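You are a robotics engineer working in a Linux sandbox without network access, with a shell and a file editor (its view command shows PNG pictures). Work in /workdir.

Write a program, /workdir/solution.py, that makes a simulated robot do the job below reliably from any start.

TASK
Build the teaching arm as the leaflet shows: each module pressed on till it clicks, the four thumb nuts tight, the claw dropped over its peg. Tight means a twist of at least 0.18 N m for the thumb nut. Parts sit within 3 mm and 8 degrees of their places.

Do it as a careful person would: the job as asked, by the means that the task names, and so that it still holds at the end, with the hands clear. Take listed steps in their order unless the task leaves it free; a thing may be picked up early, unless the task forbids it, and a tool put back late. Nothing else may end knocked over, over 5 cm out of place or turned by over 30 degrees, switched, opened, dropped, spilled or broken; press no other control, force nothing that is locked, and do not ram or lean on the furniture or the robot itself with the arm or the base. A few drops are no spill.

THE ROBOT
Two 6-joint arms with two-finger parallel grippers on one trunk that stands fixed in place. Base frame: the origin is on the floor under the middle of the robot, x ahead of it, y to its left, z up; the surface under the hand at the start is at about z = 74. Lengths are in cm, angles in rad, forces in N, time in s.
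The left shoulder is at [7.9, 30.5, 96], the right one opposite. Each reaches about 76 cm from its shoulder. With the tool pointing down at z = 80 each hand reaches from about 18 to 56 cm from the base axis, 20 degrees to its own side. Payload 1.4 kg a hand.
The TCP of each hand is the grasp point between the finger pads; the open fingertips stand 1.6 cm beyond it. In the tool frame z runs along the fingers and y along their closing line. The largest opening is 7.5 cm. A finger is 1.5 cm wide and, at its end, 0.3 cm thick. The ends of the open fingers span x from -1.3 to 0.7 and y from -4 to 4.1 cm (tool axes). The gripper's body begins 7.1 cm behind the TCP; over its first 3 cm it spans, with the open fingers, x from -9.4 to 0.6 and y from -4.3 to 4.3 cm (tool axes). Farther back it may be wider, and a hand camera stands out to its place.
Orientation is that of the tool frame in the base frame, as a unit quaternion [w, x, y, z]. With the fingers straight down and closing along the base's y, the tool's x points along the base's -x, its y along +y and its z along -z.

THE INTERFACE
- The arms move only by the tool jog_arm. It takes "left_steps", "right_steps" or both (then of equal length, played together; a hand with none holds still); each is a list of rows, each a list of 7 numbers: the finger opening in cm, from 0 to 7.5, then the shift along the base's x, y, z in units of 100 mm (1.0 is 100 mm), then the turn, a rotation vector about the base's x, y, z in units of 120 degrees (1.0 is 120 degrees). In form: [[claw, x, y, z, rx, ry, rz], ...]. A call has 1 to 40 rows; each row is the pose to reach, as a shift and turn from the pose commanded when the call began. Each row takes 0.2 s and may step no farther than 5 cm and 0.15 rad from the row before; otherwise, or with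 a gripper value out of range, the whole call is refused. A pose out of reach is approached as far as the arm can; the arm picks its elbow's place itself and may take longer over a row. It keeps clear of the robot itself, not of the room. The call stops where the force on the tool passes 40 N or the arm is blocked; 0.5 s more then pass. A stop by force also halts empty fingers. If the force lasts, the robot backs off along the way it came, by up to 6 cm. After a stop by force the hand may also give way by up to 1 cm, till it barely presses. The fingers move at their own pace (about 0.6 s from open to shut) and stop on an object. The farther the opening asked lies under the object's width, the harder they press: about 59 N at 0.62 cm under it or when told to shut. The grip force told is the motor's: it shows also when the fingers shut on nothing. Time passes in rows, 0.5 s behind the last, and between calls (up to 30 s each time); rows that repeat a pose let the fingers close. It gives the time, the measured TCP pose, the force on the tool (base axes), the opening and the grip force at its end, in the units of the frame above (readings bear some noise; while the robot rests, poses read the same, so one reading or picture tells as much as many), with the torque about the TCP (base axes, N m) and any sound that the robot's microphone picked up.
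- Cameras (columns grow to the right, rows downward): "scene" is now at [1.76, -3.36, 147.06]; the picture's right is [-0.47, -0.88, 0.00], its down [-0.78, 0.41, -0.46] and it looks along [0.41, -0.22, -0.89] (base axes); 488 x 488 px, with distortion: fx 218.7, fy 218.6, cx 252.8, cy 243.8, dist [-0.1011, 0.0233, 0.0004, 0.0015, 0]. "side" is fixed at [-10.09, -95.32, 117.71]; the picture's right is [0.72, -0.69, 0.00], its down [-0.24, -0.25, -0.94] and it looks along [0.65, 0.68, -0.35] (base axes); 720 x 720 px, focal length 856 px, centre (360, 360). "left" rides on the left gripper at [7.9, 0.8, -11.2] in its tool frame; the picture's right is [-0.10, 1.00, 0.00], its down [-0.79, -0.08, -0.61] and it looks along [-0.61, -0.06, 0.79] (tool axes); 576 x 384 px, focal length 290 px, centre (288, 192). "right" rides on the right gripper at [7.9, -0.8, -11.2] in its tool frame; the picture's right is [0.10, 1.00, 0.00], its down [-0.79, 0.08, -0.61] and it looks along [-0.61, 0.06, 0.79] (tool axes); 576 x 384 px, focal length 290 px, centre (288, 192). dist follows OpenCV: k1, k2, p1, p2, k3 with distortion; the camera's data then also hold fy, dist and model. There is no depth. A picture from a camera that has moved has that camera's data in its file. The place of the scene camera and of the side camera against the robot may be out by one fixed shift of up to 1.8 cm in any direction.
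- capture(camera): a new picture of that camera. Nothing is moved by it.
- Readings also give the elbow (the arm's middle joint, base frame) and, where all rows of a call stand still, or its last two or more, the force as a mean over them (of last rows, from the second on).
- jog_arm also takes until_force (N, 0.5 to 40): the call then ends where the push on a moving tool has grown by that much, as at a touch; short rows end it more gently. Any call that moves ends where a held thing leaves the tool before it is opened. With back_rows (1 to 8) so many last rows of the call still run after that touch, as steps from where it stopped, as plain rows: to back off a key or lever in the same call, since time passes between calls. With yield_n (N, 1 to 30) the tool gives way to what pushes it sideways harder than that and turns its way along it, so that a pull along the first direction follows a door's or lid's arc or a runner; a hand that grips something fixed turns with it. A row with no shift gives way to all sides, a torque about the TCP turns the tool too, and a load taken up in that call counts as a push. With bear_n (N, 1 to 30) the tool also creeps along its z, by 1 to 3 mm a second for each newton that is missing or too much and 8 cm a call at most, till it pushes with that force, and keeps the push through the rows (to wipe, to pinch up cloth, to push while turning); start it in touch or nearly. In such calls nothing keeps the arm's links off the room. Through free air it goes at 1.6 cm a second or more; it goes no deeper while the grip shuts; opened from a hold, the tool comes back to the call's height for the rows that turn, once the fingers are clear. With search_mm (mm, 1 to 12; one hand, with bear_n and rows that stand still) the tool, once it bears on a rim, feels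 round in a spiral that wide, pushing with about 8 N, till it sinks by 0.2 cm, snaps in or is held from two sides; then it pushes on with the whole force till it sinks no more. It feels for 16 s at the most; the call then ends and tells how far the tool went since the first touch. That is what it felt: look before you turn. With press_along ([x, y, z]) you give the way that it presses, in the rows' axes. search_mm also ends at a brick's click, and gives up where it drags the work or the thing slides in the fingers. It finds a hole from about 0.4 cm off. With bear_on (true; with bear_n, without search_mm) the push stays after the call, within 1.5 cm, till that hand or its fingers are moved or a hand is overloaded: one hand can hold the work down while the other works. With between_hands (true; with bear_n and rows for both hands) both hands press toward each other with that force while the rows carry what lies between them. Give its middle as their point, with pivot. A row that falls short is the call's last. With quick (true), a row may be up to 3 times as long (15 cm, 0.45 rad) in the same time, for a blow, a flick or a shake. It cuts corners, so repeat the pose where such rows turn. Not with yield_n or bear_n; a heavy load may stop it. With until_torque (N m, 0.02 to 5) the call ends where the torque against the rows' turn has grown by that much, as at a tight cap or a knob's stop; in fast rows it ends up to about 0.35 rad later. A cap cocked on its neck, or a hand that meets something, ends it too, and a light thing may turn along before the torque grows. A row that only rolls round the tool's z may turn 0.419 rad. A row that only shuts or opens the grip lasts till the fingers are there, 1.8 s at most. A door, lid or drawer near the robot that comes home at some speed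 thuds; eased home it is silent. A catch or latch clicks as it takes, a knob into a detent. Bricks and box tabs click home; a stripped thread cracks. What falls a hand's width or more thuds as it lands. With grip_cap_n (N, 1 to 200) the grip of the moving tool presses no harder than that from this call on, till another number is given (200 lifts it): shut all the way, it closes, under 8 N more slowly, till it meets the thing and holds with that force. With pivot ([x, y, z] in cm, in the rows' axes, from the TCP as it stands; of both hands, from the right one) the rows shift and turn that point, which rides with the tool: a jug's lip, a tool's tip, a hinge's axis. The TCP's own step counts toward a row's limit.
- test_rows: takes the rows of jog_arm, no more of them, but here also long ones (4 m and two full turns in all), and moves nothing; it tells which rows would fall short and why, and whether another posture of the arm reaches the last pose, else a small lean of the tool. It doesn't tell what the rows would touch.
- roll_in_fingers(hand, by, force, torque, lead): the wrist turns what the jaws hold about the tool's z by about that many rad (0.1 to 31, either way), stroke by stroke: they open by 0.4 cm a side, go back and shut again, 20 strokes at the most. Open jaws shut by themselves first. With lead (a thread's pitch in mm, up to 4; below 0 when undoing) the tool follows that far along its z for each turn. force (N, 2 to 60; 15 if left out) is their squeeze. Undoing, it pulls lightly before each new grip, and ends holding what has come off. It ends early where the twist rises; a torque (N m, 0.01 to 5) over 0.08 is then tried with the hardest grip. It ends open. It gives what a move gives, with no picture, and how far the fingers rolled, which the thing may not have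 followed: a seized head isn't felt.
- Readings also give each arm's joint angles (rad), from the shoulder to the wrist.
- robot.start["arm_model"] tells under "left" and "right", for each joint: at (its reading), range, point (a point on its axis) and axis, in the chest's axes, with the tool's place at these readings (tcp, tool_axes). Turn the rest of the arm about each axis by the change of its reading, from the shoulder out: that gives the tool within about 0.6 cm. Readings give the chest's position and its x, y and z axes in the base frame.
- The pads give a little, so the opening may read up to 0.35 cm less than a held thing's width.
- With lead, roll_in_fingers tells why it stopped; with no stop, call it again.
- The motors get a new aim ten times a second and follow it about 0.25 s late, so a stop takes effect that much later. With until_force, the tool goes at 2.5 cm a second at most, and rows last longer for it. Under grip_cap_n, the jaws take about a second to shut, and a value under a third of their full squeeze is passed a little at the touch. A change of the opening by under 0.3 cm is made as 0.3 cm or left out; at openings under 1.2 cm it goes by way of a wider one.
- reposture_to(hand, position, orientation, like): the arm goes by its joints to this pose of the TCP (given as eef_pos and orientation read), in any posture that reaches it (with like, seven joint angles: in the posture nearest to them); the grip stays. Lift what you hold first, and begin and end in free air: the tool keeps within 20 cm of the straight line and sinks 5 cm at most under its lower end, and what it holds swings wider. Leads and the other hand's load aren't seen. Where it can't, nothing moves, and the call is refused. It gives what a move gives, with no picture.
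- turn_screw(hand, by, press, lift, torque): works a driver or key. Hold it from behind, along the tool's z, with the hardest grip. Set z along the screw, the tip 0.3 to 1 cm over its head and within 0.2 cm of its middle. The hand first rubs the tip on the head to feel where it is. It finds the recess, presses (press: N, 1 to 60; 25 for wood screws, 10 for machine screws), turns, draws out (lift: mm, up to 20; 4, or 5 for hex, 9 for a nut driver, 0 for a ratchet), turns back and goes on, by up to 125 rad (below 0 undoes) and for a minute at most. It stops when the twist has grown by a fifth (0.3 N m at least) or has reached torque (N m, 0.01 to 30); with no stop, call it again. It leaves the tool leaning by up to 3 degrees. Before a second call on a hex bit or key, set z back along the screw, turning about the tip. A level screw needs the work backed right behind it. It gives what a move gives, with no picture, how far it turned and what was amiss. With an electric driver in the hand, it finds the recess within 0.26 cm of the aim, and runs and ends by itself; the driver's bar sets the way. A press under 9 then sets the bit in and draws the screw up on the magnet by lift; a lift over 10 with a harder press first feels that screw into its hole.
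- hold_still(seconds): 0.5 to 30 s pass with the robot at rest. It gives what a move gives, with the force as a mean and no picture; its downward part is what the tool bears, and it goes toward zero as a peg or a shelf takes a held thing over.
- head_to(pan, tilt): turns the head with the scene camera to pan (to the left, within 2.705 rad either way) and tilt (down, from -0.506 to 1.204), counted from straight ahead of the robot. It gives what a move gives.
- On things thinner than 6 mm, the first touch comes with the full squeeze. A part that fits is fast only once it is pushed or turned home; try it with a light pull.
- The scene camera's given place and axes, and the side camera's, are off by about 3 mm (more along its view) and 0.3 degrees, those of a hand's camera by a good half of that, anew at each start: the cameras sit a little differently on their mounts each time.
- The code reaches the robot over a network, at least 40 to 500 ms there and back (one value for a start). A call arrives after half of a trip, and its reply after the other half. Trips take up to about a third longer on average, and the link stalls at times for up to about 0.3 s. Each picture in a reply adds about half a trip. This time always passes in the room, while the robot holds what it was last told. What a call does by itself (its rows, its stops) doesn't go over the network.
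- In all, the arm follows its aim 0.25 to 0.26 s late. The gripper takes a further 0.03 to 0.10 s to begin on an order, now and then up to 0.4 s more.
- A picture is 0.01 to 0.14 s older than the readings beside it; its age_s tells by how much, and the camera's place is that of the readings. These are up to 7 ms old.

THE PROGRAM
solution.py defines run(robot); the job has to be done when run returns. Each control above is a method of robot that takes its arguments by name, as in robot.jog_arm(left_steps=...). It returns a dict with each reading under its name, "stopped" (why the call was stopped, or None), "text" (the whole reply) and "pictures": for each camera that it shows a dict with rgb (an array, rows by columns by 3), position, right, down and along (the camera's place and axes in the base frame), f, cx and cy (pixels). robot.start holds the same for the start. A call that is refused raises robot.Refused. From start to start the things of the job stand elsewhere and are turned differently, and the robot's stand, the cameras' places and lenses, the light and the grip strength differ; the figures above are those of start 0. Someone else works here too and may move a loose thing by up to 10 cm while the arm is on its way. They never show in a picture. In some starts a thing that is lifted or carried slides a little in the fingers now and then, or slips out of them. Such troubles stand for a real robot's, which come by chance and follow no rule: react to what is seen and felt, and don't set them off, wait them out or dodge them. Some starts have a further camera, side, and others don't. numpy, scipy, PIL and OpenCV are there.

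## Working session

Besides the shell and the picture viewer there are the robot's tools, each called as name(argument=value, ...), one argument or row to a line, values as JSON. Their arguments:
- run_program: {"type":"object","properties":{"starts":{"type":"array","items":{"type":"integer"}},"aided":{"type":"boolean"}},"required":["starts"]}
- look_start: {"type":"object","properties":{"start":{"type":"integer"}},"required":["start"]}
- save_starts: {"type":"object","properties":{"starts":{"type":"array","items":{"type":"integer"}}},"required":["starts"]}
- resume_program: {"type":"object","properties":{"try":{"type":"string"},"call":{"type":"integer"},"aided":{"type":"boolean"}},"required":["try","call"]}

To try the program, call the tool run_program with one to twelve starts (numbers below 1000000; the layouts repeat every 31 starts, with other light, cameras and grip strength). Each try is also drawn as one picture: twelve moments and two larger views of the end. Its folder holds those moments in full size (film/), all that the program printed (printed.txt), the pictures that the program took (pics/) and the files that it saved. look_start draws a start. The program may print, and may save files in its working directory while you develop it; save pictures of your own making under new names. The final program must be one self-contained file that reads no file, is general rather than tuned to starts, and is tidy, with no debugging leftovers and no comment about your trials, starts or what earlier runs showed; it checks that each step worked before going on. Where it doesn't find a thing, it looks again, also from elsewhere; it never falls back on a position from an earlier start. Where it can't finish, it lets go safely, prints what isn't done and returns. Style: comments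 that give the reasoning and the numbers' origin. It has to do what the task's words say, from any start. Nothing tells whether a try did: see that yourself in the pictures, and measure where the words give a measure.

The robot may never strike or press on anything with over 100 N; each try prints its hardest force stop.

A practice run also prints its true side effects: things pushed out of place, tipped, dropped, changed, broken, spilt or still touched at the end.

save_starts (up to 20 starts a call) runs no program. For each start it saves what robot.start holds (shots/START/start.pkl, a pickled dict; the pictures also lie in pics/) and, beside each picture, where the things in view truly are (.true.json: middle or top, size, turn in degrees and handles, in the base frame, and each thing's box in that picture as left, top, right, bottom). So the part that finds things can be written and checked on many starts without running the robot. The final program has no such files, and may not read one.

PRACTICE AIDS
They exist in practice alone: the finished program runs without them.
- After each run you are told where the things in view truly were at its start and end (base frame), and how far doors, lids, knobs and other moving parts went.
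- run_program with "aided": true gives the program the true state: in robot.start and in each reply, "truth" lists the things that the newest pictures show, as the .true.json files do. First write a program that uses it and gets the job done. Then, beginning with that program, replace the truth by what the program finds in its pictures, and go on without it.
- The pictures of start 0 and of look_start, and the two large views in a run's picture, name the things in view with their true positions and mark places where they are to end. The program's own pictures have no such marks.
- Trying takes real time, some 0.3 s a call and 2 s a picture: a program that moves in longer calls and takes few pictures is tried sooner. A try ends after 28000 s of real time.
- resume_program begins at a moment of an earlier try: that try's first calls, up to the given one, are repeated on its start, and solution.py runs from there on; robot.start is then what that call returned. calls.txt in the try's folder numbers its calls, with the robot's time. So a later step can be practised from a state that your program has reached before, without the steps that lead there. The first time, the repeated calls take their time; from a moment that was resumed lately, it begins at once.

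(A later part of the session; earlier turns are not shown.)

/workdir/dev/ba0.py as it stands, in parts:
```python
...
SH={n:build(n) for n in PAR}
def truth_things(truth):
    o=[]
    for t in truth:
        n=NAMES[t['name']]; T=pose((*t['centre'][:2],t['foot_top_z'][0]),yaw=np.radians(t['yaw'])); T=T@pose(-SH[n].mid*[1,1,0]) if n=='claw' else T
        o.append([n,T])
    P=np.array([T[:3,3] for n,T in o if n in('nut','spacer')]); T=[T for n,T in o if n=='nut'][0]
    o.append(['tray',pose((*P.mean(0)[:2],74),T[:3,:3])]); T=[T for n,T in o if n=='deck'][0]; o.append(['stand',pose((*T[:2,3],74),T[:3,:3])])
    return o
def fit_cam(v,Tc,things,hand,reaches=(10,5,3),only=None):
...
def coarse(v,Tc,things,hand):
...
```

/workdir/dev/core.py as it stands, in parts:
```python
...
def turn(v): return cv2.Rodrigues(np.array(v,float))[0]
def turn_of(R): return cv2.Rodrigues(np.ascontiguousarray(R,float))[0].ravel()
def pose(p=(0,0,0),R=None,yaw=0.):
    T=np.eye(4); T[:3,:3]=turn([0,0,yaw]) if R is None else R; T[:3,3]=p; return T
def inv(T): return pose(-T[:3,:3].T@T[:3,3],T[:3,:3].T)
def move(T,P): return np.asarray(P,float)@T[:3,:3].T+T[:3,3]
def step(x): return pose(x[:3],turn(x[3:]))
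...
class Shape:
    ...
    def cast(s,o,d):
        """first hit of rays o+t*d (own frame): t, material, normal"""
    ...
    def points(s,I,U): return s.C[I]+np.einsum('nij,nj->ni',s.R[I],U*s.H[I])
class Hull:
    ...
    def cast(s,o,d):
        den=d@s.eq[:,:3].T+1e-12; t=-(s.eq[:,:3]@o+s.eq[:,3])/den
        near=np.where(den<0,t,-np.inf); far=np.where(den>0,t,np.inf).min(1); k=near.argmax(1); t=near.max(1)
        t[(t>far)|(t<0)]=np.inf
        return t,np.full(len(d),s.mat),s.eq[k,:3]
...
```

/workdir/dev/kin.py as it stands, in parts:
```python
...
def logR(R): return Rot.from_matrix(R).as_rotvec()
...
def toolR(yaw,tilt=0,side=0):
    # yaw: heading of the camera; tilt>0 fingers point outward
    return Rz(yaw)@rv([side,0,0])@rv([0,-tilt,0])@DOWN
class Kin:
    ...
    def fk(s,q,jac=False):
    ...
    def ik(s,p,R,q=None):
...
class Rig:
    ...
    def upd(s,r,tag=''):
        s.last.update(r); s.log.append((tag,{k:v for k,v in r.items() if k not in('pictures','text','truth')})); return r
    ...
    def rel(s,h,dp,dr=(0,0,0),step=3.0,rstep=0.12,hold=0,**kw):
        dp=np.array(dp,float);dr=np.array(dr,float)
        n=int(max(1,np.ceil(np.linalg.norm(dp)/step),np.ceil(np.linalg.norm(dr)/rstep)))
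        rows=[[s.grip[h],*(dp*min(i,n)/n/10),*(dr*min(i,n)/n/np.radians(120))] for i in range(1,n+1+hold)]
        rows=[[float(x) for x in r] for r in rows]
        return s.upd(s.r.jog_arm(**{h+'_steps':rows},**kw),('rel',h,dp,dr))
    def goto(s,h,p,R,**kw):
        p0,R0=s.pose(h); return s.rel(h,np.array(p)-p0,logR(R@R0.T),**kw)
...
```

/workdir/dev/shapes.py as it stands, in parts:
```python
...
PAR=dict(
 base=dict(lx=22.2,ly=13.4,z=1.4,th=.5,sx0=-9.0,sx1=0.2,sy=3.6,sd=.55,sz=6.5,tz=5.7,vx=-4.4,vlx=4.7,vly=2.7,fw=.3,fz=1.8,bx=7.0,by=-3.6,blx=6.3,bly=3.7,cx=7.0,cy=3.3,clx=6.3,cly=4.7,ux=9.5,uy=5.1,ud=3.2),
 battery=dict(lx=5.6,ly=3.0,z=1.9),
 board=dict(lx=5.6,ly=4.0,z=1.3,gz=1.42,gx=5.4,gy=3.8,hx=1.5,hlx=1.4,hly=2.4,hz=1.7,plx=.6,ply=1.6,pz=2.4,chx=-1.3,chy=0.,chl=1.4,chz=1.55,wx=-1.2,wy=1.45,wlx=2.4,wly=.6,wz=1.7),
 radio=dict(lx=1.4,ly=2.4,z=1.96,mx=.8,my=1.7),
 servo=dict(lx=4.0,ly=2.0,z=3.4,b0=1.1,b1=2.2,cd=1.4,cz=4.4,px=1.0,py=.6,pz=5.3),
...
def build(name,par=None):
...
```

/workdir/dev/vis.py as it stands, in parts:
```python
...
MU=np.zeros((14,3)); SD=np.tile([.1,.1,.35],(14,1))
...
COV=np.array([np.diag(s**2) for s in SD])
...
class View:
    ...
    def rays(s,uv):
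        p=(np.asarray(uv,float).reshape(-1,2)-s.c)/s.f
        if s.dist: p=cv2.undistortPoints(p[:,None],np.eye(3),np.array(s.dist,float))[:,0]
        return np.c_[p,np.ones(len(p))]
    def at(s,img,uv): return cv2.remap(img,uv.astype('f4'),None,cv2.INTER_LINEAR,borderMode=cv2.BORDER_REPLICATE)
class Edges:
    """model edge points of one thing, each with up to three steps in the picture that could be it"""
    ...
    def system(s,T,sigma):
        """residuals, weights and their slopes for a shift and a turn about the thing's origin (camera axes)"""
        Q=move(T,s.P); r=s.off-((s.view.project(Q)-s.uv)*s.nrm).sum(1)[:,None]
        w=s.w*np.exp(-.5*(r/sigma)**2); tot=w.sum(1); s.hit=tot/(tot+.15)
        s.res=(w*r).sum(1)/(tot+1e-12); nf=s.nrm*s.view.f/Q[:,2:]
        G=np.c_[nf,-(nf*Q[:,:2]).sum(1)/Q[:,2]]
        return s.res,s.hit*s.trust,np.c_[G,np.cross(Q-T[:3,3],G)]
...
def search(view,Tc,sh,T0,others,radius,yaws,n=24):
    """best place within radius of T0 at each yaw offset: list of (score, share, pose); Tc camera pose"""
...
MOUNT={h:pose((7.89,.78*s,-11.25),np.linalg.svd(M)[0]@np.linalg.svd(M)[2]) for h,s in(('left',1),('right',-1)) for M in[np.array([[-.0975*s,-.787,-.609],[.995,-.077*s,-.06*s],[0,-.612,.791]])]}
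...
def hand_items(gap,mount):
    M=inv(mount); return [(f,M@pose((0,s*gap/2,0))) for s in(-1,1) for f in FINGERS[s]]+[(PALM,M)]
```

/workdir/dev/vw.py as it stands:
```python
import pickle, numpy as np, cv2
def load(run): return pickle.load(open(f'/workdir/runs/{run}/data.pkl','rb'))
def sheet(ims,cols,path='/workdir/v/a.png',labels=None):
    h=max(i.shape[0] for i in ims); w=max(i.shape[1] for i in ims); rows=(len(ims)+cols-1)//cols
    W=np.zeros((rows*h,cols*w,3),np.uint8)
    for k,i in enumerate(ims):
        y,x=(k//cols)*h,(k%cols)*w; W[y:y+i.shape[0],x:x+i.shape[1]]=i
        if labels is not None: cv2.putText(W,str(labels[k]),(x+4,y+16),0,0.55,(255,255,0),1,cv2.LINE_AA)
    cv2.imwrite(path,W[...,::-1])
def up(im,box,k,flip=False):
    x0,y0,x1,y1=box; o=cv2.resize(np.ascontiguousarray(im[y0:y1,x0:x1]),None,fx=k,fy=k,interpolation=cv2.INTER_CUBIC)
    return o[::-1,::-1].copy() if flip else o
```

```bash
cd /workdir/dev; cat > ba2.py <<'EOF'
from ba0 import *
import vis
RUNS={0:'004_start0',18:'005_start18',24:'005_start24'}
state=pickle.load(open('state.pkl','rb'))
PICS={s:load(r)['pics'] for s,r in RUNS.items()}
if len(state[24]['things'])<len(state[18]['things']):
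    S=state[24]; best=[]
    for i in(42,43,44,28,29,30,31,35):
        if i not in S['cams']: continue
        v=View(PICS[24][i]); Tc=S['cams'][i]; oth=[(SH[m],inv(Tc)@T) for m,T in S['things']]+hand_items(7.5,MOUNT['right'])
        o=search(v,Tc,SH['forearm'],pose((63,-12,74),yaw=-np.pi/2),oth,6,np.radians(np.arange(-45,46,10)),30)
        if o: best.append(o[0])
    best.sort(key=lambda o:-o[1]); print([(b[1],b[2][:2,3]) for b in best]); S['things'].append(['forearm',best[0][2]])
FIX={('base','uz'),('battery','z_')}
P0={n:dict(p) for n,p in PAR.items()}
idx={}
def ix(key,n):
    if key not in idx: idx[key]=(sum(v[1] for v in idx.values()),n)
    a,n=idx[key]; return np.arange(a,a+n)
for n in PAR: ix(('s',n),len(PAR[n]))
for s,S in state.items():
    S.setdefault('truth',[T.copy() for n,T in S['things']])
    for k in range(len(S['things'])): ix(('o',s,k),6)
    for i in S['cams']: ix(('c',s,i),6)
N=sum(v[1] for v in idx.values())
reaches=[float(a) for a in sys.argv[1].split(',')]
for reach in reaches:
    obs=[]
    for s,S in state.items():
        for i,Tc in S['cams'].items():
            p=PICS[s][i]; v=View(p); Ci=inv(Tc); items=[(SH[n],Ci@T) for n,T in S['things']]+hand_items(p['read'][p['hand']+'_finger_gap'],MOUNT[p['hand']])
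            for k,(n,T) in enumerate(S['things']):
                if np.linalg.norm(move(Ci@T,SH[n].mid))>42 or (s==24 and n=='servo' and i>=22): continue
                e=Edges(v,items,k,Ci@pose((0,0,74)),reach)
                if e.n>10: obs.append((s,i,k,n,e))
            v.img=v.F=None
    for sg in np.geomspace(reach*.6,max(.6,reach/5),4):
        dS={n:[build(n,{**PAR[n],a:PAR[n][a]+.002}) for a in PAR[n]] for n in PAR}
        H=np.zeros((N,N)); g=np.zeros(N); stat={}
        for s,i,k,n,e in obs:
            S=state[s]; Ci=inv(S['cams'][i]); To=Ci@S['things'][k][1]; e.P=SH[n].points(e.I,e.U)
            r,w,Jm=e.system(To,sg); Rc=Ci[:3,:3]
            Js=np.stack([(Jm[:,:3]*((d.points(e.I,e.U)-e.P)@To[:3,:3].T)).sum(1)/.002 for d in dS[n]],1)
            A=np.c_[Js,Jm[:,:3]@Rc,Jm[:,3:]@Rc,Jm[:,:3],Jm[:,3:]+np.cross(To[:3,3],Jm[:,:3])]
            j=np.r_[ix(('s',n),0),ix(('o',s,k),0),ix(('c',s,i),0)]; w=w/(sg*2)**2
            H[np.ix_(j,j)]+=A.T@(A*w[:,None]); g[j]+=A.T@(w*r)
            stat.setdefault(n,[]).append((e.n,e.hit.sum(),(e.hit*r*r).sum()))
        for n in PAR:
            j=ix(('s',n),0); H[j,j]+=1/.15**2
        for s,S in state.items():
            for k,(n,T) in enumerate(S['things']):
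                j=ix(('o',s,k),0); known=k<16; T0=S['truth'][k]
                sd=np.array([.04,.04,.003,1e-4,1e-4,.006]) if known else np.array([2,2,.003,1e-4,1e-4,.3])
                if n=='claw': sd[:2]=1
                if n in('spacer','nut','deck'): sd[2]=.03
                res=np.r_[T0[:3,3]-T[:3,3],turn_of(T0[:3,:3]@T[:3,:3].T)]*(1 if known else np.array([0,0,1,1,1,0]))
                H[j,j]+=1/sd**2; g[j]+=res/sd**2
            for i in S['cams']: j=ix(('c',s,i),0); H[j,j]+=[1,1,1,100,100,100]
        x=np.linalg.solve(H,g)
        for n in PAR:
            for a,d in zip(PAR[n],x[ix(('s',n),0)]): PAR[n][a]+=float(d)
            SH[n]=build(n)
        for s,S in state.items():
            for k,t in enumerate(S['things']): d=x[ix(('o',s,k),0)]; t[1]=pose(t[1][:3,3]+d[:3],turn(d[3:])@t[1][:3,:3])
            for i in S['cams']: S['cams'][i]=S['cams'][i]@inv(step(x[ix(('c',s,i),0)]))
    print(reach,{n:(round(float(np.sum(v,0)[1]/np.sum(v,0)[0]),2),round(float(np.sqrt(np.sum(v,0)[2]/np.sum(v,0)[1])),2)) for n,v in stat.items()},flush=True)
sd=np.sqrt(np.diag(np.linalg.inv(H)))
for n in PAR: print(n,' '.join('%s=%.2f%s'%(a,v,'?' if e>.03 else '') for (a,v),e in zip(PAR[n].items(),sd[ix(('s',n),0)])))
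json.dump(PAR,open('par.json','w')); pickle.dump(state,open('state.pkl','wb'))
print([(n,round(T[2,3],2)) for n,T in state[18]['things'] if n in('deck','nut','spacer')])
EOF
time python3 ba2.py 8,6,4,3
```

```text
[(np.float64(0.20431750753651495), array([61.26, -7.34])), (np.float64(0.09761136249431128), array([61.82, -6.23])), (np.float64(0.08855688235180526), array([62.04, -6.74])), (np.float64(3.2333478535691355e-07), array([ 61.59, -17.99])), (np.float64(2.5489912604406683e-07), array([ 60.46, -17.53])), (np.float64(-0.046825877690719345), array([ 71.39, -14.41])), (np.float64(-0.16748338132291227), array([61.34, -7.04])), (np.float64(-0.8878680309617376), array([60.2 , -7.21]))]
8.0 {'base': (0.79, 0.69), 'battery': (0.79, 0.45), 'spacer': (0.77, 0.57), 'nut': (0.8, 0.49), 'disc': (0.81, 0.47), 'shoulder': (0.63, 0.8), 'deck': (0.75, 0.49), 'tray': (0.83, 0.41), 'stand': (0.63, 0.67), 'forearm': (0.43, 0.92), 'servo': (0.78, 0.48), 'claw': (0.73, 0.69), 'board': (0.67, 0.56), 'radio': (0.56, 0.47), 'upper': (0.64, 0.66), 'elbow': (0.62, 0.96), 'head': (0.66, 0.93)}
6.0 {'base': (0.77, 0.52), 'battery': (0.79, 0.34), 'spacer': (0.76, 0.41), 'nut': (0.79, 0.37), 'disc': (0.81, 0.34), 'shoulder': (0.73, 0.4), 'deck': (0.75, 0.35), 'tray': (0.82, 0.33), 'stand': (0.72, 0.43), 'forearm': (0.51, 0.52), 'servo': (0.77, 0.39), 'claw': (0.74, 0.48), 'board': (0.66, 0.45), 'radio': (0.57, 0.38), 'upper': (0.71, 0.43), 'elbow': (0.75, 0.43), 'head': (0.76, 0.49)}
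4.0 {'base': (0.74, 0.39), 'battery': (0.77, 0.31), 'spacer': (0.73, 0.3), 'nut': (0.78, 0.31), 'disc': (0.79, 0.31), 'forearm': (0.48, 0.4), 'shoulder': (0.72, 0.33), 'deck': (0.73, 0.28), 'tray': (0.78, 0.35), 'stand': (0.66, 0.42), 'servo': (0.74, 0.34), 'claw': (0.71, 0.39), 'board': (0.61, 0.4), 'radio': (0.56, 0.34), 'upper': (0.68, 0.36), 'elbow': (0.76, 0.31), 'head': (0.76, 0.32)}
3.0 {'base': (0.72, 0.35), 'battery': (0.75, 0.3), 'spacer': (0.72, 0.27), 'nut': (0.76, 0.3), 'disc': (0.77, 0.3), 'forearm': (0.46, 0.36), 'shoulder': (0.69, 0.31), 'deck': (0.72, 0.27), 'tray': (0.75, 0.35), 'stand': (0.59, 0.43), 'servo': (0.71, 0.33), 'claw': (0.68, 0.33), 'board': (0.57, 0.36), 'radio': (0.54, 0.32), 'upper': (0.65, 0.32), 'elbow': (0.72, 0.31), 'head': (0.74, 0.3)}
base lx=21.77 ly=13.00 z=1.38 th=0.61 sx0=-8.70 sx1=0.29 sy=3.60 sd=0.55 sz=6.37 tz=5.59 vx=-4.21 vlx=4.65 vly=2.67 fw=0.29 fz=1.87 bx=6.79 by=-3.79 blx=6.29 bly=3.69 cx=6.79 cy=3.02 clx=6.27 cly=4.67 ux=9.48 uy=5.09 ud=3.17
battery lx=5.52 ly=2.93 z=1.78
board lx=5.48 ly=3.91 z=1.36 gz=1.44 gx=5.29 gy=3.71 hx=1.39 hlx=1.38 hly=2.38 hz=1.69 plx=0.43 ply=1.54 pz=2.33 chx=-1.29 chy=-0.10 chl=1.40 chz=1.55 wx=-1.30 wy=1.40 wlx=2.21 wly=0.60 wz=1.61
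radio lx=1.35 ly=2.34 z=1.93 mx=0.83 my=1.64?
servo lx=3.92 ly=1.93 z=3.50 b0=1.11 b1=2.29 cd=1.48 cz=4.41 px=0.97 py=0.56 pz=5.21
spacer d=1.39 z=3.77 hd=0.62
nut d=2.58 z=1.24 hd=0.60
deck lx=11.18 ly=9.35 z=0.54 ew=2.18 wy=5.19 hx=4.50 hy=3.60 hd=0.68 cd=1.59
stand lx=10.34 ly=7.94 z=0.21
tray lx=19.98 ly=9.95 z=0.69
disc d=5.18 z=1.26 px=1.34 py=0.79 pz=2.16
shoulder lx=4.15 ly=2.34 z=3.35 oz=0.79 ox=4.19 oy=2.40 hd=2.01 hz=2.08 ht=0.22 px=1.36 py=0.83 pz=4.24
upper lx=2.96 ly=2.96 t=0.29 z=5.76 ix=2.74 b=1.35 t0=4.98 px=1.34 py=0.84 pz=6.63 hd=1.05 h0=2.28 h1=3.99
elbow lx=3.15 ly=1.94 z=2.66 hd=1.50 hz=1.68 ht=0.22 px=1.36 py=0.83 pz=3.54
forearm x0=-1.38 x1=1.40 ly=2.36 z=1.75 x2=5.77 t=0.28 fz=0.45 fy=1.91 x3=8.94 px=1.33 py=0.80 pz=2.64 qx=7.50 qlx=1.33 qly=0.81? qz=1.34
head lx=2.18 ly=2.57 z=2.35 hd=1.25? hz=1.57 ht=0.48
claw lx=2.95 ly=3.31 z=1.97 gx=0.49 gy=0.80 gd=1.39 gz=2.19 ax=1.40? ay=1.30 bx=3.65 by=2.28 cx=6.00 cy=1.41 t=0.58 z0=0.02 z1=1.13
[('spacer', np.float64(74.79)), ('spacer', np.float64(74.79)), ('spacer', np.float64(74.79)), ('spacer', np.float64(74.78)), ('deck', np.float64(75.39)), ('nut', np.float64(74.78)), ('nut', np.float64(74.79)), ('nut', np.float64(74.79)), ('nut', np.float64(74.78))]
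real	0m24.815s
user	0m32.040s
sys	0m0.368s
```

```bash
cd /workdir/dev; cat > col.py <<'EOF'
from ba0 import *
RUNS={0:'004_start0',18:'005_start18',24:'005_start24'}
state=pickle.load(open('state.pkl','rb'))
data={m:[] for m in range(14)}; refs=[]; rng=np.random.default_rng(0); camfit={}
def collect(v,Tc,things,hand,cap):
    Ci=inv(Tc); g=np.stack(np.meshgrid(np.arange(0,v.w,1.5),np.arange(0,min(v.h,300) if hand else v.h,1.5)),-1)
    t,mat,N,who=cast([(SH[n],Ci@T) for n,T in things]+hand,v.rays(g),Ci@pose((0,0,74))); P=move(Tc,v.rays(g)*np.minimum(t,500)[:,None])
    mat=np.where((mat==TABLE)&((P[:,0]>66)|(P[:,0]<25)|(abs(P[:,1]-things[0][1][1,3])>45)),ANY,mat).reshape(g.shape[:2]); F=v.at(v.F,g)
    for m in range(1,14):
        k=cv2.erode((mat==m).astype('u1'),np.ones((3,3) if m!=FINGER else (9,9)))>0; f=F[k]
        if len(f)>10: data[m].append(f[rng.permutation(len(f))[:cap]])
for s,S in state.items():
    P=load(RUNS[s])['pics']
    for i,Tc in S['cams'].items():
        if not(s==24 and i>=22): collect(View(P[i]),Tc,S['things'],hand_items(P[i]['read'][P[i]['hand']+'_finger_gap'],MOUNT[P[i]['hand']]),15)
for s in range(31):
    st=pickle.load(open(f'../shots/{s}/start.pkl','rb')); things=truth_things(json.load(open(f'../shots/{s}/pics/000_left.true.json'))['things'])
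    for h in('left','right','side'):
        v=View(st['pictures'][h]); hand=hand_items(7.5,MOUNT[h]) if h in MOUNT else []
        Tc,E=fit_cam(v,coarse(v,v.read,things,hand),things,hand,(14,8,4,3)); n=sum(e.n for e,_ in E); hit=sum(e.hit.sum() for e,_ in E); refs.append(v.ref)
        if n>120 and hit/n>.5: collect(v,Tc,things,hand,100 if hand else 40); camfit[s,h]=Tc
print(len(camfit),np.percentile(refs,[0,5,50,95,100],axis=0))
for m in range(1,14):
    f=np.vstack(data[m]); mu=np.median(f,0); C=np.diag((1.5*np.median(abs(f-mu),0))**2)
    for _ in range(10):
        d=np.einsum('ni,ij,nj->n',f-mu,np.linalg.inv(C),f-mu); k=d<16; mu=f[k].mean(0); C=np.cov(f[k].T)
    print(MATN[m],len(f),round(k.mean(),2),mu,np.sqrt(np.diag(C)),'eig',np.sqrt(np.linalg.eigvalsh(C)).round(3)); MU[m]=mu; COV[m]=C*1.2+np.eye(3)*.02**2
json.dump(dict(mu=MU.tolist(),cov=COV.tolist()),open('col.json','w')); pickle.dump(data,open('coldata.pkl','wb'))
EOF
time python3 col.py; cat > arm.py <<'EOF'
from ba0 import *
from scipy.optimize import least_squares
RUNS={0:'004_start0',18:'005_start18',24:'005_start24'}
state=pickle.load(open('state.pkl','rb'))
for s,S in state.items():
    D=load(RUNS[s])
    for h in('left','right'):
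        K=Kin(D['start'],h); rows=[]
        for i,Tc in S['cams'].items():
            p=D['pics'][i]
            if p['hand']!=h: continue
            v=View(p); Tr=v.read@inv(MOUNT[h]); Tt=Tc@inv(MOUNT[h]); q=np.array(p['read'][h+'_joint angles'])[J]
            q,_=K.ik(Tr[:3,3],Tr[:3,:3],q); _,_,Jm,ax,pt=K.fk(q,True)
            e=np.r_[Tt[:3,3]-Tr[:3,3],turn_of(Tt[:3,:3]@Tr[:3,:3].T)]; dq=np.linalg.solve(Jm,e)
            rows.append((i,q,dq,e))
        if s!=0: 
            print(s,h)
            for i,q,dq,e in rows: print(i,q,np.degrees(dq),e[:3])
EOF
python3 arm.py | head -48
```

```text
91 [[-0.3   0.13  4.86]
 [-0.23  0.14  4.92]
 [-0.17  0.18  5.09]
 [-0.13  0.24  5.26]
 [-0.11  0.28  5.43]]
table 8485 0.93 [-0.    0.   -0.06] [0.01 0.01 0.12] eig [0.01 0.01 0.12]
black 7509 0.94 [ 0.12 -0.06 -1.16] [0.04 0.05 0.22] eig [0.02 0.05 0.22]
slate 8120 0.94 [ 0.15 -0.09 -0.49] [0.01 0.01 0.1 ] eig [0.01 0.01 0.1 ]
grey 2412 0.88 [ 0.14 -0.08 -0.56] [0.02 0.02 0.23] eig [0.01 0.03 0.23]
white 7828 0.89 [ 0.19 -0.17  0.24] [0.01 0.01 0.14] eig [0.01 0.02 0.14]
orange 4800 0.95 [ 0.76 -0.66 -0.28] [0.1  0.13 0.19] eig [0.05 0.13 0.21]
gold 6376 0.9 [ 0.35 -0.9  -0.33] [0.03 0.08 0.19] eig [0.02 0.08 0.19]
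green 2642 0.97 [-0.36 -0.56 -0.57] [0.25 0.06 0.14] eig [0.05 0.09 0.27]
red 2747 0.94 [ 1.17 -0.02 -0.88] [0.1  0.03 0.17] eig [0.03 0.1  0.17]
blue 5290 0.89 [-0.25  0.39 -0.5 ] [0.1  0.07 0.26] eig [0.02 0.09 0.27]
alu 5606 0.95 [ 0.17 -0.14  0.05] [0.03 0.03 0.14] eig [0.01 0.04 0.14]
steel 3051 0.97 [ 0.07 -0.02 -0.51] [0.06 0.04 0.18] eig [0.01 0.07 0.18]
finger 7245 0.88 [ 0.16 -0.12 -0.78] [0.02 0.02 0.16] eig [0.01 0.02 0.16]
18 left
0 [0.59 0.42 1.95 0.95 1.46 0.6 ] [ 0.28 -1.43  1.72 -2.05  0.71  2.54] [ 0.04 -0.13 -0.13]
1 [0.59 0.42 1.95 0.95 1.46 0.6 ] [ 0.32 -1.36  1.69 -2.01  0.68  2.6 ] [ 0.01 -0.15 -0.15]
2 [0.59 0.42 1.95 0.95 1.46 0.6 ] [ 0.37 -1.34  1.69 -2.04  0.71  2.66] [ 0.01 -0.17 -0.17]
8 [0.54 0.96 0.95 1.05 1.56 0.01] [ 0.08 -2.05  3.67 -2.78  0.39  2.4 ] [-0.17 -0.06  0.07]
9 [0.63 0.58 1.69 0.38 1.62 0.09] [ 0.21 -1.28  2.24 -1.96  0.51  2.29] [-0.32 -0.01  0.08]
10 [0.67 0.58 1.67 0.45 1.89 0.6 ] [ 0.08 -1.32  2.1  -1.87  0.46  2.33] [-0.13  0.01  0.17]
11 [0.74 1.01 0.85 1.02 1.82 0.7 ] [ 0.22 -2.1   3.96 -2.83  0.71  2.5 ] [-0.1  -0.09  0.07]
12 [ 0.57  0.84  1.19  0.81  1.43 -0.44] [ 0.24 -1.67  3.24 -2.64  0.56  2.42] [-0.36 -0.02 -0.04]
13 [ 0.49  0.89  1.11  0.88  1.12 -1.03] [ 0.09 -1.81  3.19 -2.35  0.44  2.38] [-0.37  0.15  0.08]
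14 [0.8  0.82 1.24 0.82 2.03 1.06] [ 0.18 -1.35  2.4  -1.88  0.55  2.52] [-0.07 -0.04  0.11]
15 [0.8  0.43 1.98 0.16 1.98 0.52] [ 0.3  -1.1   1.75 -1.53  0.63  2.37] [-0.27 -0.    0.16]
16 [ 0.11  0.88  1.18  0.85  1.28 -0.9 ] [-0.28 -1.45  2.31 -1.85  0.28  2.2 ] [-0.2   0.25  0.19]
17 [ 0.16  0.71  1.57  0.43  1.54 -0.03] [-0.26 -1.26  2.16 -1.94  0.05  2.16] [-0.18  0.1   0.13]
18 [0.26 0.82 1.31 0.73 1.93 0.9 ] [-0.21 -1.31  2.04 -1.88  0.15  2.11] [0.12 0.1  0.23]
19 [ 0.07  0.27  2.23  0.43  1.3  -0.94] [-0.24 -1.35  1.66 -1.62  0.18  2.03] [-0.24  0.11  0.11]
20 [ 0.16  0.13  2.43  0.15  1.55 -0.02] [-0.44 -1.49  1.57 -1.37  0.09  2.03] [-0.15  0.13  0.2 ]
21 [0.31 0.23 2.28 0.37 1.94 0.96] [-0.23 -1.41  1.39 -1.31  0.14  2.19] [0.08 0.05 0.25]
22 [ 0.56  0.39  2.06  0.36  1.43 -0.45] [-0.1  -1.57  1.98 -1.63  0.59  2.36] [-0.25  0.24  0.21]
23 [0.63 0.35 2.16 0.24 1.74 0.4 ] [ 0.13 -1.3   1.84 -1.67  0.53  2.43] [-0.19  0.03  0.14]
24 [0.69 0.49 1.9  0.66 2.01 1.37] [ 0.02 -1.18  1.59 -1.49  0.46  2.45] [0.11 0.03 0.16]
25 [-0.09  1.02  0.97  0.73  1.22 -0.7 ] [-0.3  -2.14  3.97 -3.13  0.15  2.38] [-0.26  0.18  0.19]
18 right
28 [0.68 1.15 0.38 1.43 1.59 0.15] [ 0.37 -6.38 12.7  -6.32  1.04  2.34] [-0.45 -0.1   0.  ]
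29 [0.61 0.57 1.71 0.36 1.61 0.09] [ 0.29 -1.11  2.3  -1.15  0.96  2.25] [-0.62 -0.28 -0.19]
30 [0.79 0.74 1.36 0.62 1.94 0.71] [ 0.6  -1.01  2.22 -1.08  1.11  2.5 ] [-0.53 -0.05 -0.15]
31 [0.59 0.73 1.36 0.76 1.78 0.57] [ 0.39 -1.27  2.42 -1.17  1.07  2.59] [-0.47 -0.11 -0.08]
32 [ 0.55  0.81  1.23  0.79  1.41 -0.47] [ 0.15 -1.46  2.55 -1.1   1.16  2.06] [-0.51 -0.4   0.01]
33 [ 0.35  0.79  1.29  0.87  1.1  -1.18] [-0.4  -0.84  1.53 -0.65  0.99  1.77] [-0.23 -0.7  -0.09]
34 [0.78 0.77 1.32 0.78 2.04 1.05] [ 0.54 -0.89  2.05 -1.06  1.11  2.66] [-0.36 -0.03 -0.13]
35 [0.78 0.42 2.01 0.13 1.97 0.51] [ 0.58 -0.81  1.94 -0.97  1.14  2.4 ] [-0.6  -0.22 -0.2 ]
36 [0.24 0.54 1.76 0.68 1.99 1.24] [ 0.67 -0.79  1.14 -0.42  0.72  2.87] [-0.19  0.29  0.1 ]
37 [0.13 0.38 2.06 0.3  1.71 0.28] [ 0.36 -1.3   1.92 -0.8   0.63  2.43] [-0.61  0.16  0.02]
38 [-0.06  0.44  1.92  0.47  1.24 -0.79] [-0.23 -1.04  1.41 -0.5   0.62  1.86] [-0.57 -0.21  0.05]
39 [0.83 0.59 1.68 1.   2.   1.9 ] [ 0.98 -0.28  0.81 -0.79  0.98  3.09] [-0.08  0.33 -0.09]
40 [0.8  0.3  2.14 0.47 1.94 0.94] [ 0.95 -0.81  1.53 -0.67  1.16  2.82] [-0.48 -0.02 -0.1 ]
41 [ 0.58  0.19  2.29  0.24  1.48 -0.17] [ 0.15 -1.19  1.85 -0.78  1.08  2.01] [-0.54 -0.44 -0.12]
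42 [0.38 1.13 0.7  1.23 1.99 1.39] [ 0.72 -0.95  1.83 -0.9   0.68  2.72] [-0.13  0.48  0.04]
43 [0.31 0.79 1.39 0.58 1.8  0.45] [ 0.55 -1.21  2.32 -1.04  0.82  2.52] [-0.6   0.24 -0.05]
44 [ 0.17  0.81  1.31  0.65  1.31 -0.57] [-0.17 -1.3   2.2  -0.93  0.75  2.04] [-0.55 -0.34  0.04]
45 [0.17 0.83 1.27 0.85 1.96 1.17] [ 0.69 -0.89  1.47 -0.63  0.56  2.69] [-0.19  0.46  0.09]
46 [0.08 0.66 1.63 0.45 1.7  0.24] [ 0.34 -1.22  2.17 -0.96  0.6   2.36] [-0.6   0.23 -0.02]
47 [-0.06  0.74  1.43  0.66  1.24 -0.79] [-0.1  -1.03  1.59 -0.55  0.63  1.96] [-0.55 -0.14  0.06]
24 left
0 [0.58 0.42 1.94 0.96 1.46 0.59] [-0.34  0.47 -0.09 -0.61 -0.31 -1.3 ] [ 0.22  0.03 -0.24]
1 [0.58 0.42 1.94 0.96 1.46 0.59] [-0.45  0.49 -0.09 -0.6  -0.35 -1.34] [ 0.25  0.07 -0.24]
8 [0.59 1.   0.89 1.08 1.57 0.05] [-0.26  0.36 -0.   -0.18 -0.45 -1.15] [ 0.1   0.15 -0.29]
9 [0.7  0.61 1.64 0.4  1.66 0.15] [-0.44  0.5   0.3  -0.55 -0.6  -1.64] [ 0.14  0.3  -0.49]
real	0m35.591s
user	0m51.773s
sys	0m1.119s
```

```bash
cd /workdir/dev; python3 ba2.py 4,3,3 | tail -20 | cut -c1-330; cat > arm.py <<'EOF'
from ba0 import *
RUNS={0:'004_start0',18:'005_start18',24:'005_start24'}
state=pickle.load(open('state.pkl','rb'))
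W=np.r_[1,1,1,15,15,15]
for s,S in state.items():
    D=load(RUNS[s])
    for h in('left','right'):
        K=Kin(D['start'],h); rows=[]; qp=None
        for i,Tc in S['cams'].items():
            p=D['pics'][i]
            if p['hand']!=h or p['tag']=='finger': continue
            v=View(p); Tr=v.read@inv(MOUNT[h]); Tt=Tc@inv(MOUNT[h]); q=np.array(p['read'][h+'_joint angles'])[J]
            q,_=K.ik(Tr[:3,3],Tr[:3,:3],q); p_,R_,Jm,ax,pt=K.fk(q,True)
            e=np.r_[Tt[:3,3]-Tr[:3,3],turn_of(Tt[:3,:3]@Tr[:3,:3].T)]
            com=p_+R_@[-4.4,0,-14]; masses=[(pt[2],2,1.0),(pt[3],3,.7),(com,6,1.)]
            tau=np.array([sum(m*np.cross(c-pt[j],[0,0,-1])@ax[j] for c,n,m in masses if j<n) for j in range(6)])/50
            Mt=np.block([[R_,np.zeros((3,3))],[np.zeros((3,3)),R_]])
            qprev=np.array(D['pics'][i-1]['read'][h+'_joint angles'])[J]
            rows.append(dict(e=e,off=Jm,mount=Mt,grav=(Jm*tau)[:,1:5],scale=Jm*(q-K.q0),back=Jm*np.sign(q-qprev),base=np.eye(6)[:,:3]))
        if len(rows)<8: continue
        for keys in(['off','mount'],['off','mount','grav'],['off','mount','grav','scale'],['off','mount','grav','back'],['off','mount','grav','base']):
            A=np.vstack([np.hstack([r[k] for k in keys])*W[:,None] for r in rows]); b=np.concatenate([r['e']*W for r in rows])
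            pr=np.concatenate([dict(off=[.03]*6,mount=[.15]*3+[.003]*3,grav=[.03]*4,scale=[.01]*6,back=[.01]*6,base=[.3]*3)[k] for k in keys])
            x=np.linalg.solve(A.T@A/.05**2+np.diag(1/pr**2),A.T@b/.05**2); r=(b-A@x).reshape(-1,6)/W
            print(s,h,keys[2:],'rms cm',r[:,:3].std(0),'deg',np.degrees(r[:,3:].std(0)), np.degrees(x[:6]) if len(keys)==3 else '',x[6:9] if len(keys)==3 else '', np.degrees(x[12:]) if len(keys)==3 else np.degrees(x[16:]) if 'base' not in keys else x[16:])
EOF
python3 arm.py
```

```text
3.0 {'base': (0.64, 0.33), 'battery': (0.68, 0.3), 'spacer': (0.67, 0.26), 'nut': (0.71, 0.31), 'disc': (0.7, 0.29), 'forearm': (0.3, 0.34), 'shoulder': (0.57, 0.31), 'deck': (0.55, 0.25), 'tray': (0.63, 0.34), 'stand': (0.41, 0.36), 'servo': (0.63, 0.31), 'claw': (0.62, 0.31), 'board': (0.41, 0.34), 'radio': (0.35, 0.31), 'uppe
3.0 {'base': (0.64, 0.33), 'battery': (0.68, 0.3), 'spacer': (0.67, 0.26), 'nut': (0.71, 0.3), 'disc': (0.7, 0.29), 'forearm': (0.3, 0.34), 'shoulder': (0.57, 0.31), 'deck': (0.55, 0.25), 'tray': (0.63, 0.34), 'stand': (0.41, 0.36), 'servo': (0.63, 0.31), 'claw': (0.62, 0.31), 'board': (0.41, 0.34), 'radio': (0.35, 0.31), 'upper
base lx=21.76 ly=13.00 z=1.38 th=0.61 sx0=-8.70 sx1=0.29 sy=3.60 sd=0.56 sz=6.38 tz=5.60 vx=-4.21 vlx=4.65 vly=2.67 fw=0.29 fz=1.87 bx=6.79 by=-3.79 blx=6.29 bly=3.69 cx=6.79 cy=3.02 clx=6.27 cly=4.67 ux=9.48 uy=5.08 ud=3.17
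battery lx=5.52 ly=2.93 z=1.78
board lx=5.48 ly=3.91 z=1.35 gz=1.44 gx=5.28 gy=3.70 hx=1.39 hlx=1.38 hly=2.37 hz=1.71 plx=0.43 ply=1.55 pz=2.34 chx=-1.28 chy=-0.08 chl=1.36 chz=1.56 wx=-1.31 wy=1.40 wlx=2.20 wly=0.59 wz=1.62
radio lx=1.35 ly=2.34 z=1.93 mx=0.83 my=1.66?
servo lx=3.92 ly=1.93 z=3.50 b0=1.11 b1=2.29 cd=1.48 cz=4.42 px=0.97 py=0.55 pz=5.22
spacer d=1.39 z=3.77 hd=0.63
nut d=2.58 z=1.23 hd=0.60
deck lx=11.18 ly=9.37 z=0.54 ew=2.18 wy=5.20 hx=4.50 hy=3.60 hd=0.68 cd=1.59
stand lx=10.35 ly=7.89 z=0.34
tray lx=19.98 ly=9.95 z=0.70
disc d=5.18 z=1.27 px=1.34 py=0.79 pz=2.16
shoulder lx=4.15 ly=2.34 z=3.35 oz=0.79 ox=4.20 oy=2.40 hd=2.01 hz=2.08 ht=0.23 px=1.36 py=0.83 pz=4.24
upper lx=2.96 ly=2.96 t=0.30 z=5.75 ix=2.74 b=1.35? t0=4.98 px=1.34 py=0.84 pz=6.63 hd=1.05 h0=2.28 h1=3.99
elbow lx=3.15 ly=1.94 z=2.66 hd=1.50 hz=1.68 ht=0.22 px=1.36 py=0.83 pz=3.54
forearm x0=-1.38 x1=1.38? ly=2.38 z=1.74 x2=5.77 t=0.28? fz=0.45 fy=1.93? x3=8.94 px=1.32 py=0.81? pz=2.63 qx=7.49 qlx=1.36? qly=0.81? qz=1.34
head lx=2.18 ly=2.57 z=2.35 hd=1.25? hz=1.57? ht=0.48
claw lx=2.95 ly=3.31 z=1.97 gx=0.49 gy=0.80 gd=1.39 gz=2.19 ax=1.39? ay=1.31 bx=3.65 by=2.28 cx=6.00 cy=1.41 t=0.59 z0=0.02 z1=1.13
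[('spacer', np.float64(74.79)), ('spacer', np.float64(74.79)), ('spacer', np.float64(74.79)), ('spacer', np.float64(74.78)), ('deck', np.float64(75.41)), ('nut', np.float64(74.78)), ('nut', np.float64(74.79)), ('nut', np.float64(74.79)), ('nut', np.float64(74.79))]
0 left [] rms cm [0.36 0.22 0.62] deg [0.39 1.16 0.23]   []
0 left ['grav'] rms cm [0.35 0.16 0.51] deg [0.41 1.05 0.22] [-0.35 -1.18  6.82  4.38  1.57  1.56] [-0.15 -0.43  0.6 ] [  1.97 -12.52   8.56   2.87]
0 left ['grav', 'scale'] rms cm [0.25 0.18 0.38] deg [0.27 0.7  0.25]   [-1.77  5.79 -0.72  0.82 -1.37 -0.43]
0 left ['grav', 'back'] rms cm [0.28 0.19 0.53] deg [0.38 0.8  0.21]   [-0.12 -0.17 -0.06  0.63 -0.2  -0.2 ]
0 left ['grav', 'base'] rms cm [0.23 0.13 0.48] deg [0.37 0.92 0.2 ]   [ 0.44  0.52 -2.87]
0 right [] rms cm [0.14 0.23 0.16] deg [0.31 0.22 0.15]   []
0 right ['grav'] rms cm [0.07 0.23 0.1 ] deg [0.3  0.27 0.15] [ 0.03 -3.4   0.72 -3.62 -0.41 -2.4 ] [ 0.33 -0.11  0.08] [ 0.65  3.11 -0.95  2.78]
0 right ['grav', 'scale'] rms cm [0.07 0.1  0.1 ] deg [0.29 0.22 0.36]   [ 0.81  0.49 -0.83 -0.52 -0.4   0.  ]
0 right ['grav', 'back'] rms cm [0.07 0.21 0.1 ] deg [0.33 0.25 0.21]   [ 0.09  0.04  0.02 -0.08 -0.14 -0.05]
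0 right ['grav', 'base'] rms cm [0.04 0.08 0.07] deg [0.28 0.12 0.15]   [-0.76 -0.01 -0.17]
18 left [] rms cm [0.13 0.08 0.09] deg [0.23 0.17 0.09]   []
18 left ['grav'] rms cm [0.08 0.1  0.07] deg [0.17 0.14 0.09] [-0.02 -1.41 -0.   -1.56  0.39  2.26] [ 0.07 -0.02 -0.02] [ 0.13  2.19 -0.56  0.35]
18 left ['grav', 'scale'] rms cm [0.06 0.06 0.06] deg [0.16 0.13 0.14]   [ 0.48 -0.7  -0.34 -0.42  0.04  0.11]
18 left ['grav', 'back'] rms cm [0.08 0.1  0.05] deg [0.17 0.15 0.09]   [-0.02 -0.06 -0.   -0.01  0.02 -0.  ]
18 left ['grav', 'base'] rms cm [0.03 0.05 0.06] deg [0.17 0.07 0.09]   [-0.31  0.33  0.21]
18 right [] rms cm [0.05 0.09 0.09] deg [0.19 0.13 0.11]   []
18 right ['grav'] rms cm [0.04 0.08 0.08] deg [0.19 0.09 0.11] [ 0.23 -0.66  0.2  -0.63  0.83  2.22] [ 0.42 -0.03 -0.1 ] [0.05 0.82 2.65 0.39]
18 right ['grav', 'scale'] rms cm [0.05 0.07 0.08] deg [0.19 0.1  0.11]   [-0.2   0.03 -0.2  -0.16 -0.21 -0.05]
18 right ['grav', 'back'] rms cm [0.04 0.08 0.07] deg [0.19 0.1  0.11]   [-0.01 -0.04  0.02 -0.01 -0.   -0.01]
18 right ['grav', 'base'] rms cm [0.04 0.07 0.08] deg [0.19 0.09 0.11]   [ 0.14 -0.02 -0.27]
24 left [] rms cm [0.06 0.08 0.11] deg [0.28 0.14 0.13]   []
24 left ['grav'] rms cm [0.04 0.07 0.1 ] deg [0.28 0.11 0.13] [-0.35  0.3  -1.06 -0.28 -0.61 -1.23] [-0.25 -0.02  0.17] [-0.23  2.06  1.67 -1.1 ]
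24 left ['grav', 'scale'] rms cm [0.04 0.06 0.09] deg [0.27 0.12 0.14]   [-0.14 -0.7   0.05  0.14  0.4  -0.08]
24 left ['grav', 'back'] rms cm [0.04 0.06 0.09] deg [0.23 0.13 0.11]   [-0.08 -0.05  0.01 -0.03 -0.18 -0.02]
24 left ['grav', 'base'] rms cm [0.04 0.06 0.09] deg [0.27 0.1  0.13]   [0.14 0.03 0.12]
24 right [] rms cm [0.13 0.23 0.08] deg [0.33 0.17 0.12]   []
24 right ['grav'] rms cm [0.09 0.22 0.07] deg [0.3  0.23 0.12] [ 0.27  0.6  -0.54  1.36  1.66  1.1 ] [-0.01 -0.18 -0.05] [-0.04 -0.32  7.99 -1.96]
24 right ['grav', 'scale'] rms cm [0.08 0.08 0.06] deg [0.3  0.22 0.27]   [-1.02  1.09  0.9   0.26 -0.03 -0.15]
24 right ['grav', 'back'] rms cm [0.08 0.2  0.06] deg [0.26 0.25 0.13]   [-0.12 -0.05  0.02  0.02  0.15 -0.11]
24 right ['grav', 'base'] rms cm [0.05 0.07 0.05] deg [0.24 0.13 0.11]   [ 0.97  0.03 -0.11]
```

```bash
cd /workdir; cat > solution.py <<'EOF'
import sys; sys.path.insert(0,'/workdir/dev')
from kin import *
D=np.radians
np.set_printoptions(precision=2,suppress=True,linewidth=200)
def run(robot):
    g=Rig(robot); h='right'; rng=np.random.default_rng(1)
    def rep(tag,P,R):
        p,Rc=g.pose(h); print(tag,'err',p-P,np.degrees(logR(Rc@R.T)).round(1),'F',g.last[h+'_force'],'t',g.last['clock'],g.last['stopped'])
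    g.goto('left',[30,45,100],toolR(0,0.2))
    R=toolR(0,D(25))
    for P in([50,-5,88],[55,-10,86]):
        P=np.array(P,float); g.goto(h,P,R); rep('go',P,R)
        g.upd(robot.hold_still(seconds=.5)); rep('hold',P,R)
        g.upd(robot.hold_still(seconds=1)); rep('hold',P,R)
        for i in range(4): g.goto(h,P,R); rep('corr',P,R)
        for d in([.05,0,0],[.05,0,0],[.1,0,0],[-.1,0,0],[-.1,0,0],[0,.1,0],[0,.1,0],[0,-.1,0],[0,-.1,0],[0,.3,0],[0,0,-.1],[0,0,-.3],[0,0,-1],[0,0,-1],[0,0,1]):
            p0,R0=g.pose(h); g.rel(h,d); rep(str(d),p0,R0)
    # contact with the table
    g.grip[h]=0; R=toolR(0,D(25)); P=np.array([30,-48,90.]); g.goto(h,P,R); P[2]=77; g.goto(h,P,R,hold=2); g.goto(h,P,R); rep('above',P,R)
    for i in range(10): g.rel(h,[0,0,-.3]); rep('down',P,R)
    g.rel(h,[0,0,3]); g.goto(h,P,R); rep('above',P,R)
    r=g.rel(h,[0,0,-3],step=.3,until_force=5); rep('until',P,R); print(r['text'][:300])
    r=g.rel(h,[0,0,0],hold=8,bear_n=15,press_along=[0,0,-1]); rep('bear',P,R); print(r['text'][:400])
    g.upd(robot.hold_still(seconds=1)); rep('hold',P,R)
    r=g.rel(h,[0,0,0],hold=8,bear_n=10,press_along=[0,0,-1],search_mm=4); rep('search',P,R); print(r['text'][:700])
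    g.rel(h,[0,0,5]); rep('up',P,R)
EOF
```

```text
(no output)
```

run_program(
  starts=[24],
)

```text
start 24: the program ran to its end; ended at 93 s after 65 calls; force stops 2, the hardest at 51 N; side effects: none; picture: runs/006_start24/film.png
truly, at the start (base frame, cm): arm base middle [48.5, -3.2, 77.2], turned -90.0 degrees; battery pack middle [36.9, -19.1, 74.9], turned -55.0 degrees; spacer middle [52.2, 39.9, 76.7], turned -94.0 degrees; spacer middle [51.8, 34.9, 76.7], turned -94.0 degrees; spacer middle [51.5, 30.0, 76.7], turned -94.0 degrees; spacer middle [51.2, 25.0, 76.7], turned -94.0 degrees; deck plate middle [61.2, 22.9, 75.7], turned -88.0 degrees; claw middle [63.1, -32.0, 75.1], turned -83.0 degrees; control board middle [44.6, -21.3, 75.2], turned -91.0 degrees; radio module middle [47.0, -33.3, 75.0], turned -85.0 degrees; base servo middle [35.3, 12.1, 76.6], turned -67.0 degrees; thumb nut middle [46.6, 40.3, 75.4], turned -94.0 degrees; thumb nut middle [46.2, 35.3, 75.4], turned -94.0 degrees; thumb nut middle [45.9, 30.3, 75.4], turned -94.0 degrees; thumb nut middle [45.6, 25.3, 75.4], turned -94.0 degrees; turret disc middle [54.6, -19.9, 75.1], turned -116.0 degrees
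truly, at the end (base frame, cm): arm base middle [48.5, -3.2, 77.2], turned -90.0 degrees; battery pack middle [36.9, -19.1, 74.9], turned -55.0 degrees; spacer middle [52.2, 39.9, 76.7], turned -94.0 degrees; spacer middle [51.8, 34.9, 76.7], turned -94.0 degrees; spacer middle [51.5, 30.0, 76.7], turned -94.0 degrees; spacer middle [51.2, 25.0, 76.7], turned -94.0 degrees; deck plate middle [61.2, 22.9, 75.7], turned -88.0 degrees; claw middle [63.1, -32.0, 75.1], turned -83.0 degrees; control board middle [44.6, -21.3, 75.2], turned -91.0 degrees; radio module middle [47.0, -33.3, 75.0], turned -85.0 degrees; base servo middle [35.3, 12.1, 76.6], turned -67.0 degrees; thumb nut middle [46.6, 40.3, 75.4], turned -94.0 degrees; thumb nut middle [46.2, 35.3, 75.4], turned -94.0 degrees; thumb nut middle [45.9, 30.3, 75.4], turned -94.0 degrees; thumb nut middle [45.6, 25.3, 75.4], turned -94.0 degrees; turret disc middle [54.6, -19.9, 75.1], turned -116.0 degrees
 at 51 N (the readings are from after the stop); the commanded pose is now the measured one
down err [ 0.03  0.22 -1.11] [1.  0.4 0.1] F [-6.8, 1.9, 29.1] t 64.4 None
down err [-0.14  0.33 -1.39] [1.4 0.8 0.1] F [-5.8, 1.8, 33.3] t 65.4 None
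down err [ 0.04  0.18 -1.04] [1.2 0.3 0. ] F [-4.4, 2.5, 20.3] t 66.6 stopped in row 1 (right hand): the force on the tool passed its limit at 47 N (the readings are from after the stop); the commanded pose is now the measured one
above err [-0.71  0.69  0.07] [ 1.9  1.6 -0.2] F [0.0, -0.3, 2.5] t 68.6 None
until err [-0.53  0.56 -0.89] [ 1.7  1.2 -0.1] F [2.3, -2.0, 1.2] t 70.5 stopped in row 6 (right hand): the force on the tool changed by as much as was asked; the commanded pose now lies on the row's line, as far along as the tool got
clock: 70.5
left_eef_pos: [29.89, 45.16, 99.98]
left_orientation: [0.096, 0.001, 0.995, 0.004]
left_force: [-0.8, -0.9, -0.6]
left_ft_torque: [0.03, 0.02, 0.01]
left_finger_gap: 7.5
left_finger_force: 0.0
left_joint angles: [-0.541, 0.03, 0.0, 1.7, 1.243, 1.478, -0.536]
left_elbow: [8.41, 31.39, 122
bear err [-0.59  0.61 -1.09] [ 1.6  1.3 -0.1] F [-7.2, 3.3, 27.4] t 73.1 None
clock: 73.1
left_eef_pos: [29.89, 45.16, 99.98]
left_orientation: [0.096, 0.001, 0.995, 0.004]
left_force: [-0.3, -1.2, 0.4]
left_mean force: [-0.1, -0.34, -0.35]
left_ft_torque: [0.03, 0.04, 0.01]
left_finger_gap: 7.5
left_finger_force: 0.1
left_joint angles: [-0.541, 0.03, 0.0, 1.7, 1.243, 1.478, -0.536]
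left_elbow: [8.41, 31.39, 122.43]
right_eef_pos: [29.41, -47.39, 75.91]
right_orientation: [
hold err [-0.59  0.61 -1.09] [ 1.6  1.3 -0.1] F [-7.3, 2.2, 27.8] t 74.9 None
search err [-0.86  0.23 -0.88] [-0.3 -2.7  0.6] F [4.3, -2.6, 0.2] t 91.9 None
clock: 91.9
left_eef_pos: [29.89, 45.17, 99.98]
left_orientation: [0.096, 0.001, 0.995, 0.004]
left_force: [0.4, 0.4, 0.0]
left_mean force: [-0.04, -0.14, -0.04]
left_ft_torque: [0.01, -0.02, -0.02]
left_finger_gap: 7.5
left_finger_force: 0.1
left_joint angles: [-0.541, 0.03, 0.0, 1.7, 1.243, 1.478, -0.536]
left_elbow: [8.41, 31.39, 122.43]
right_eef_pos: [29.14, -47.77, 76.12]
right_orientation: [0.239, -0.006, 0.971, -0.001]
right_force: [4.3, -2.6, 0.2]
right_mean force: [-1.57, 0.46, 10.57]
right_ft_torque: [0.05, -0.02, 0.02]
right_finger_gap: 0.0
right_finger_force: 0.4
right_joint angles: [-0.742, 0.312, 0.0, 2.506, -0.044, 1.251, -0.695]
right_elbow: [13.52, -36.81, 121.1]
right join
up err [-1.88  0.6   3.64] [ 0.1 -0.1  0. ] F [-0.4, 1.4, -2.6] t 93.1 None
```

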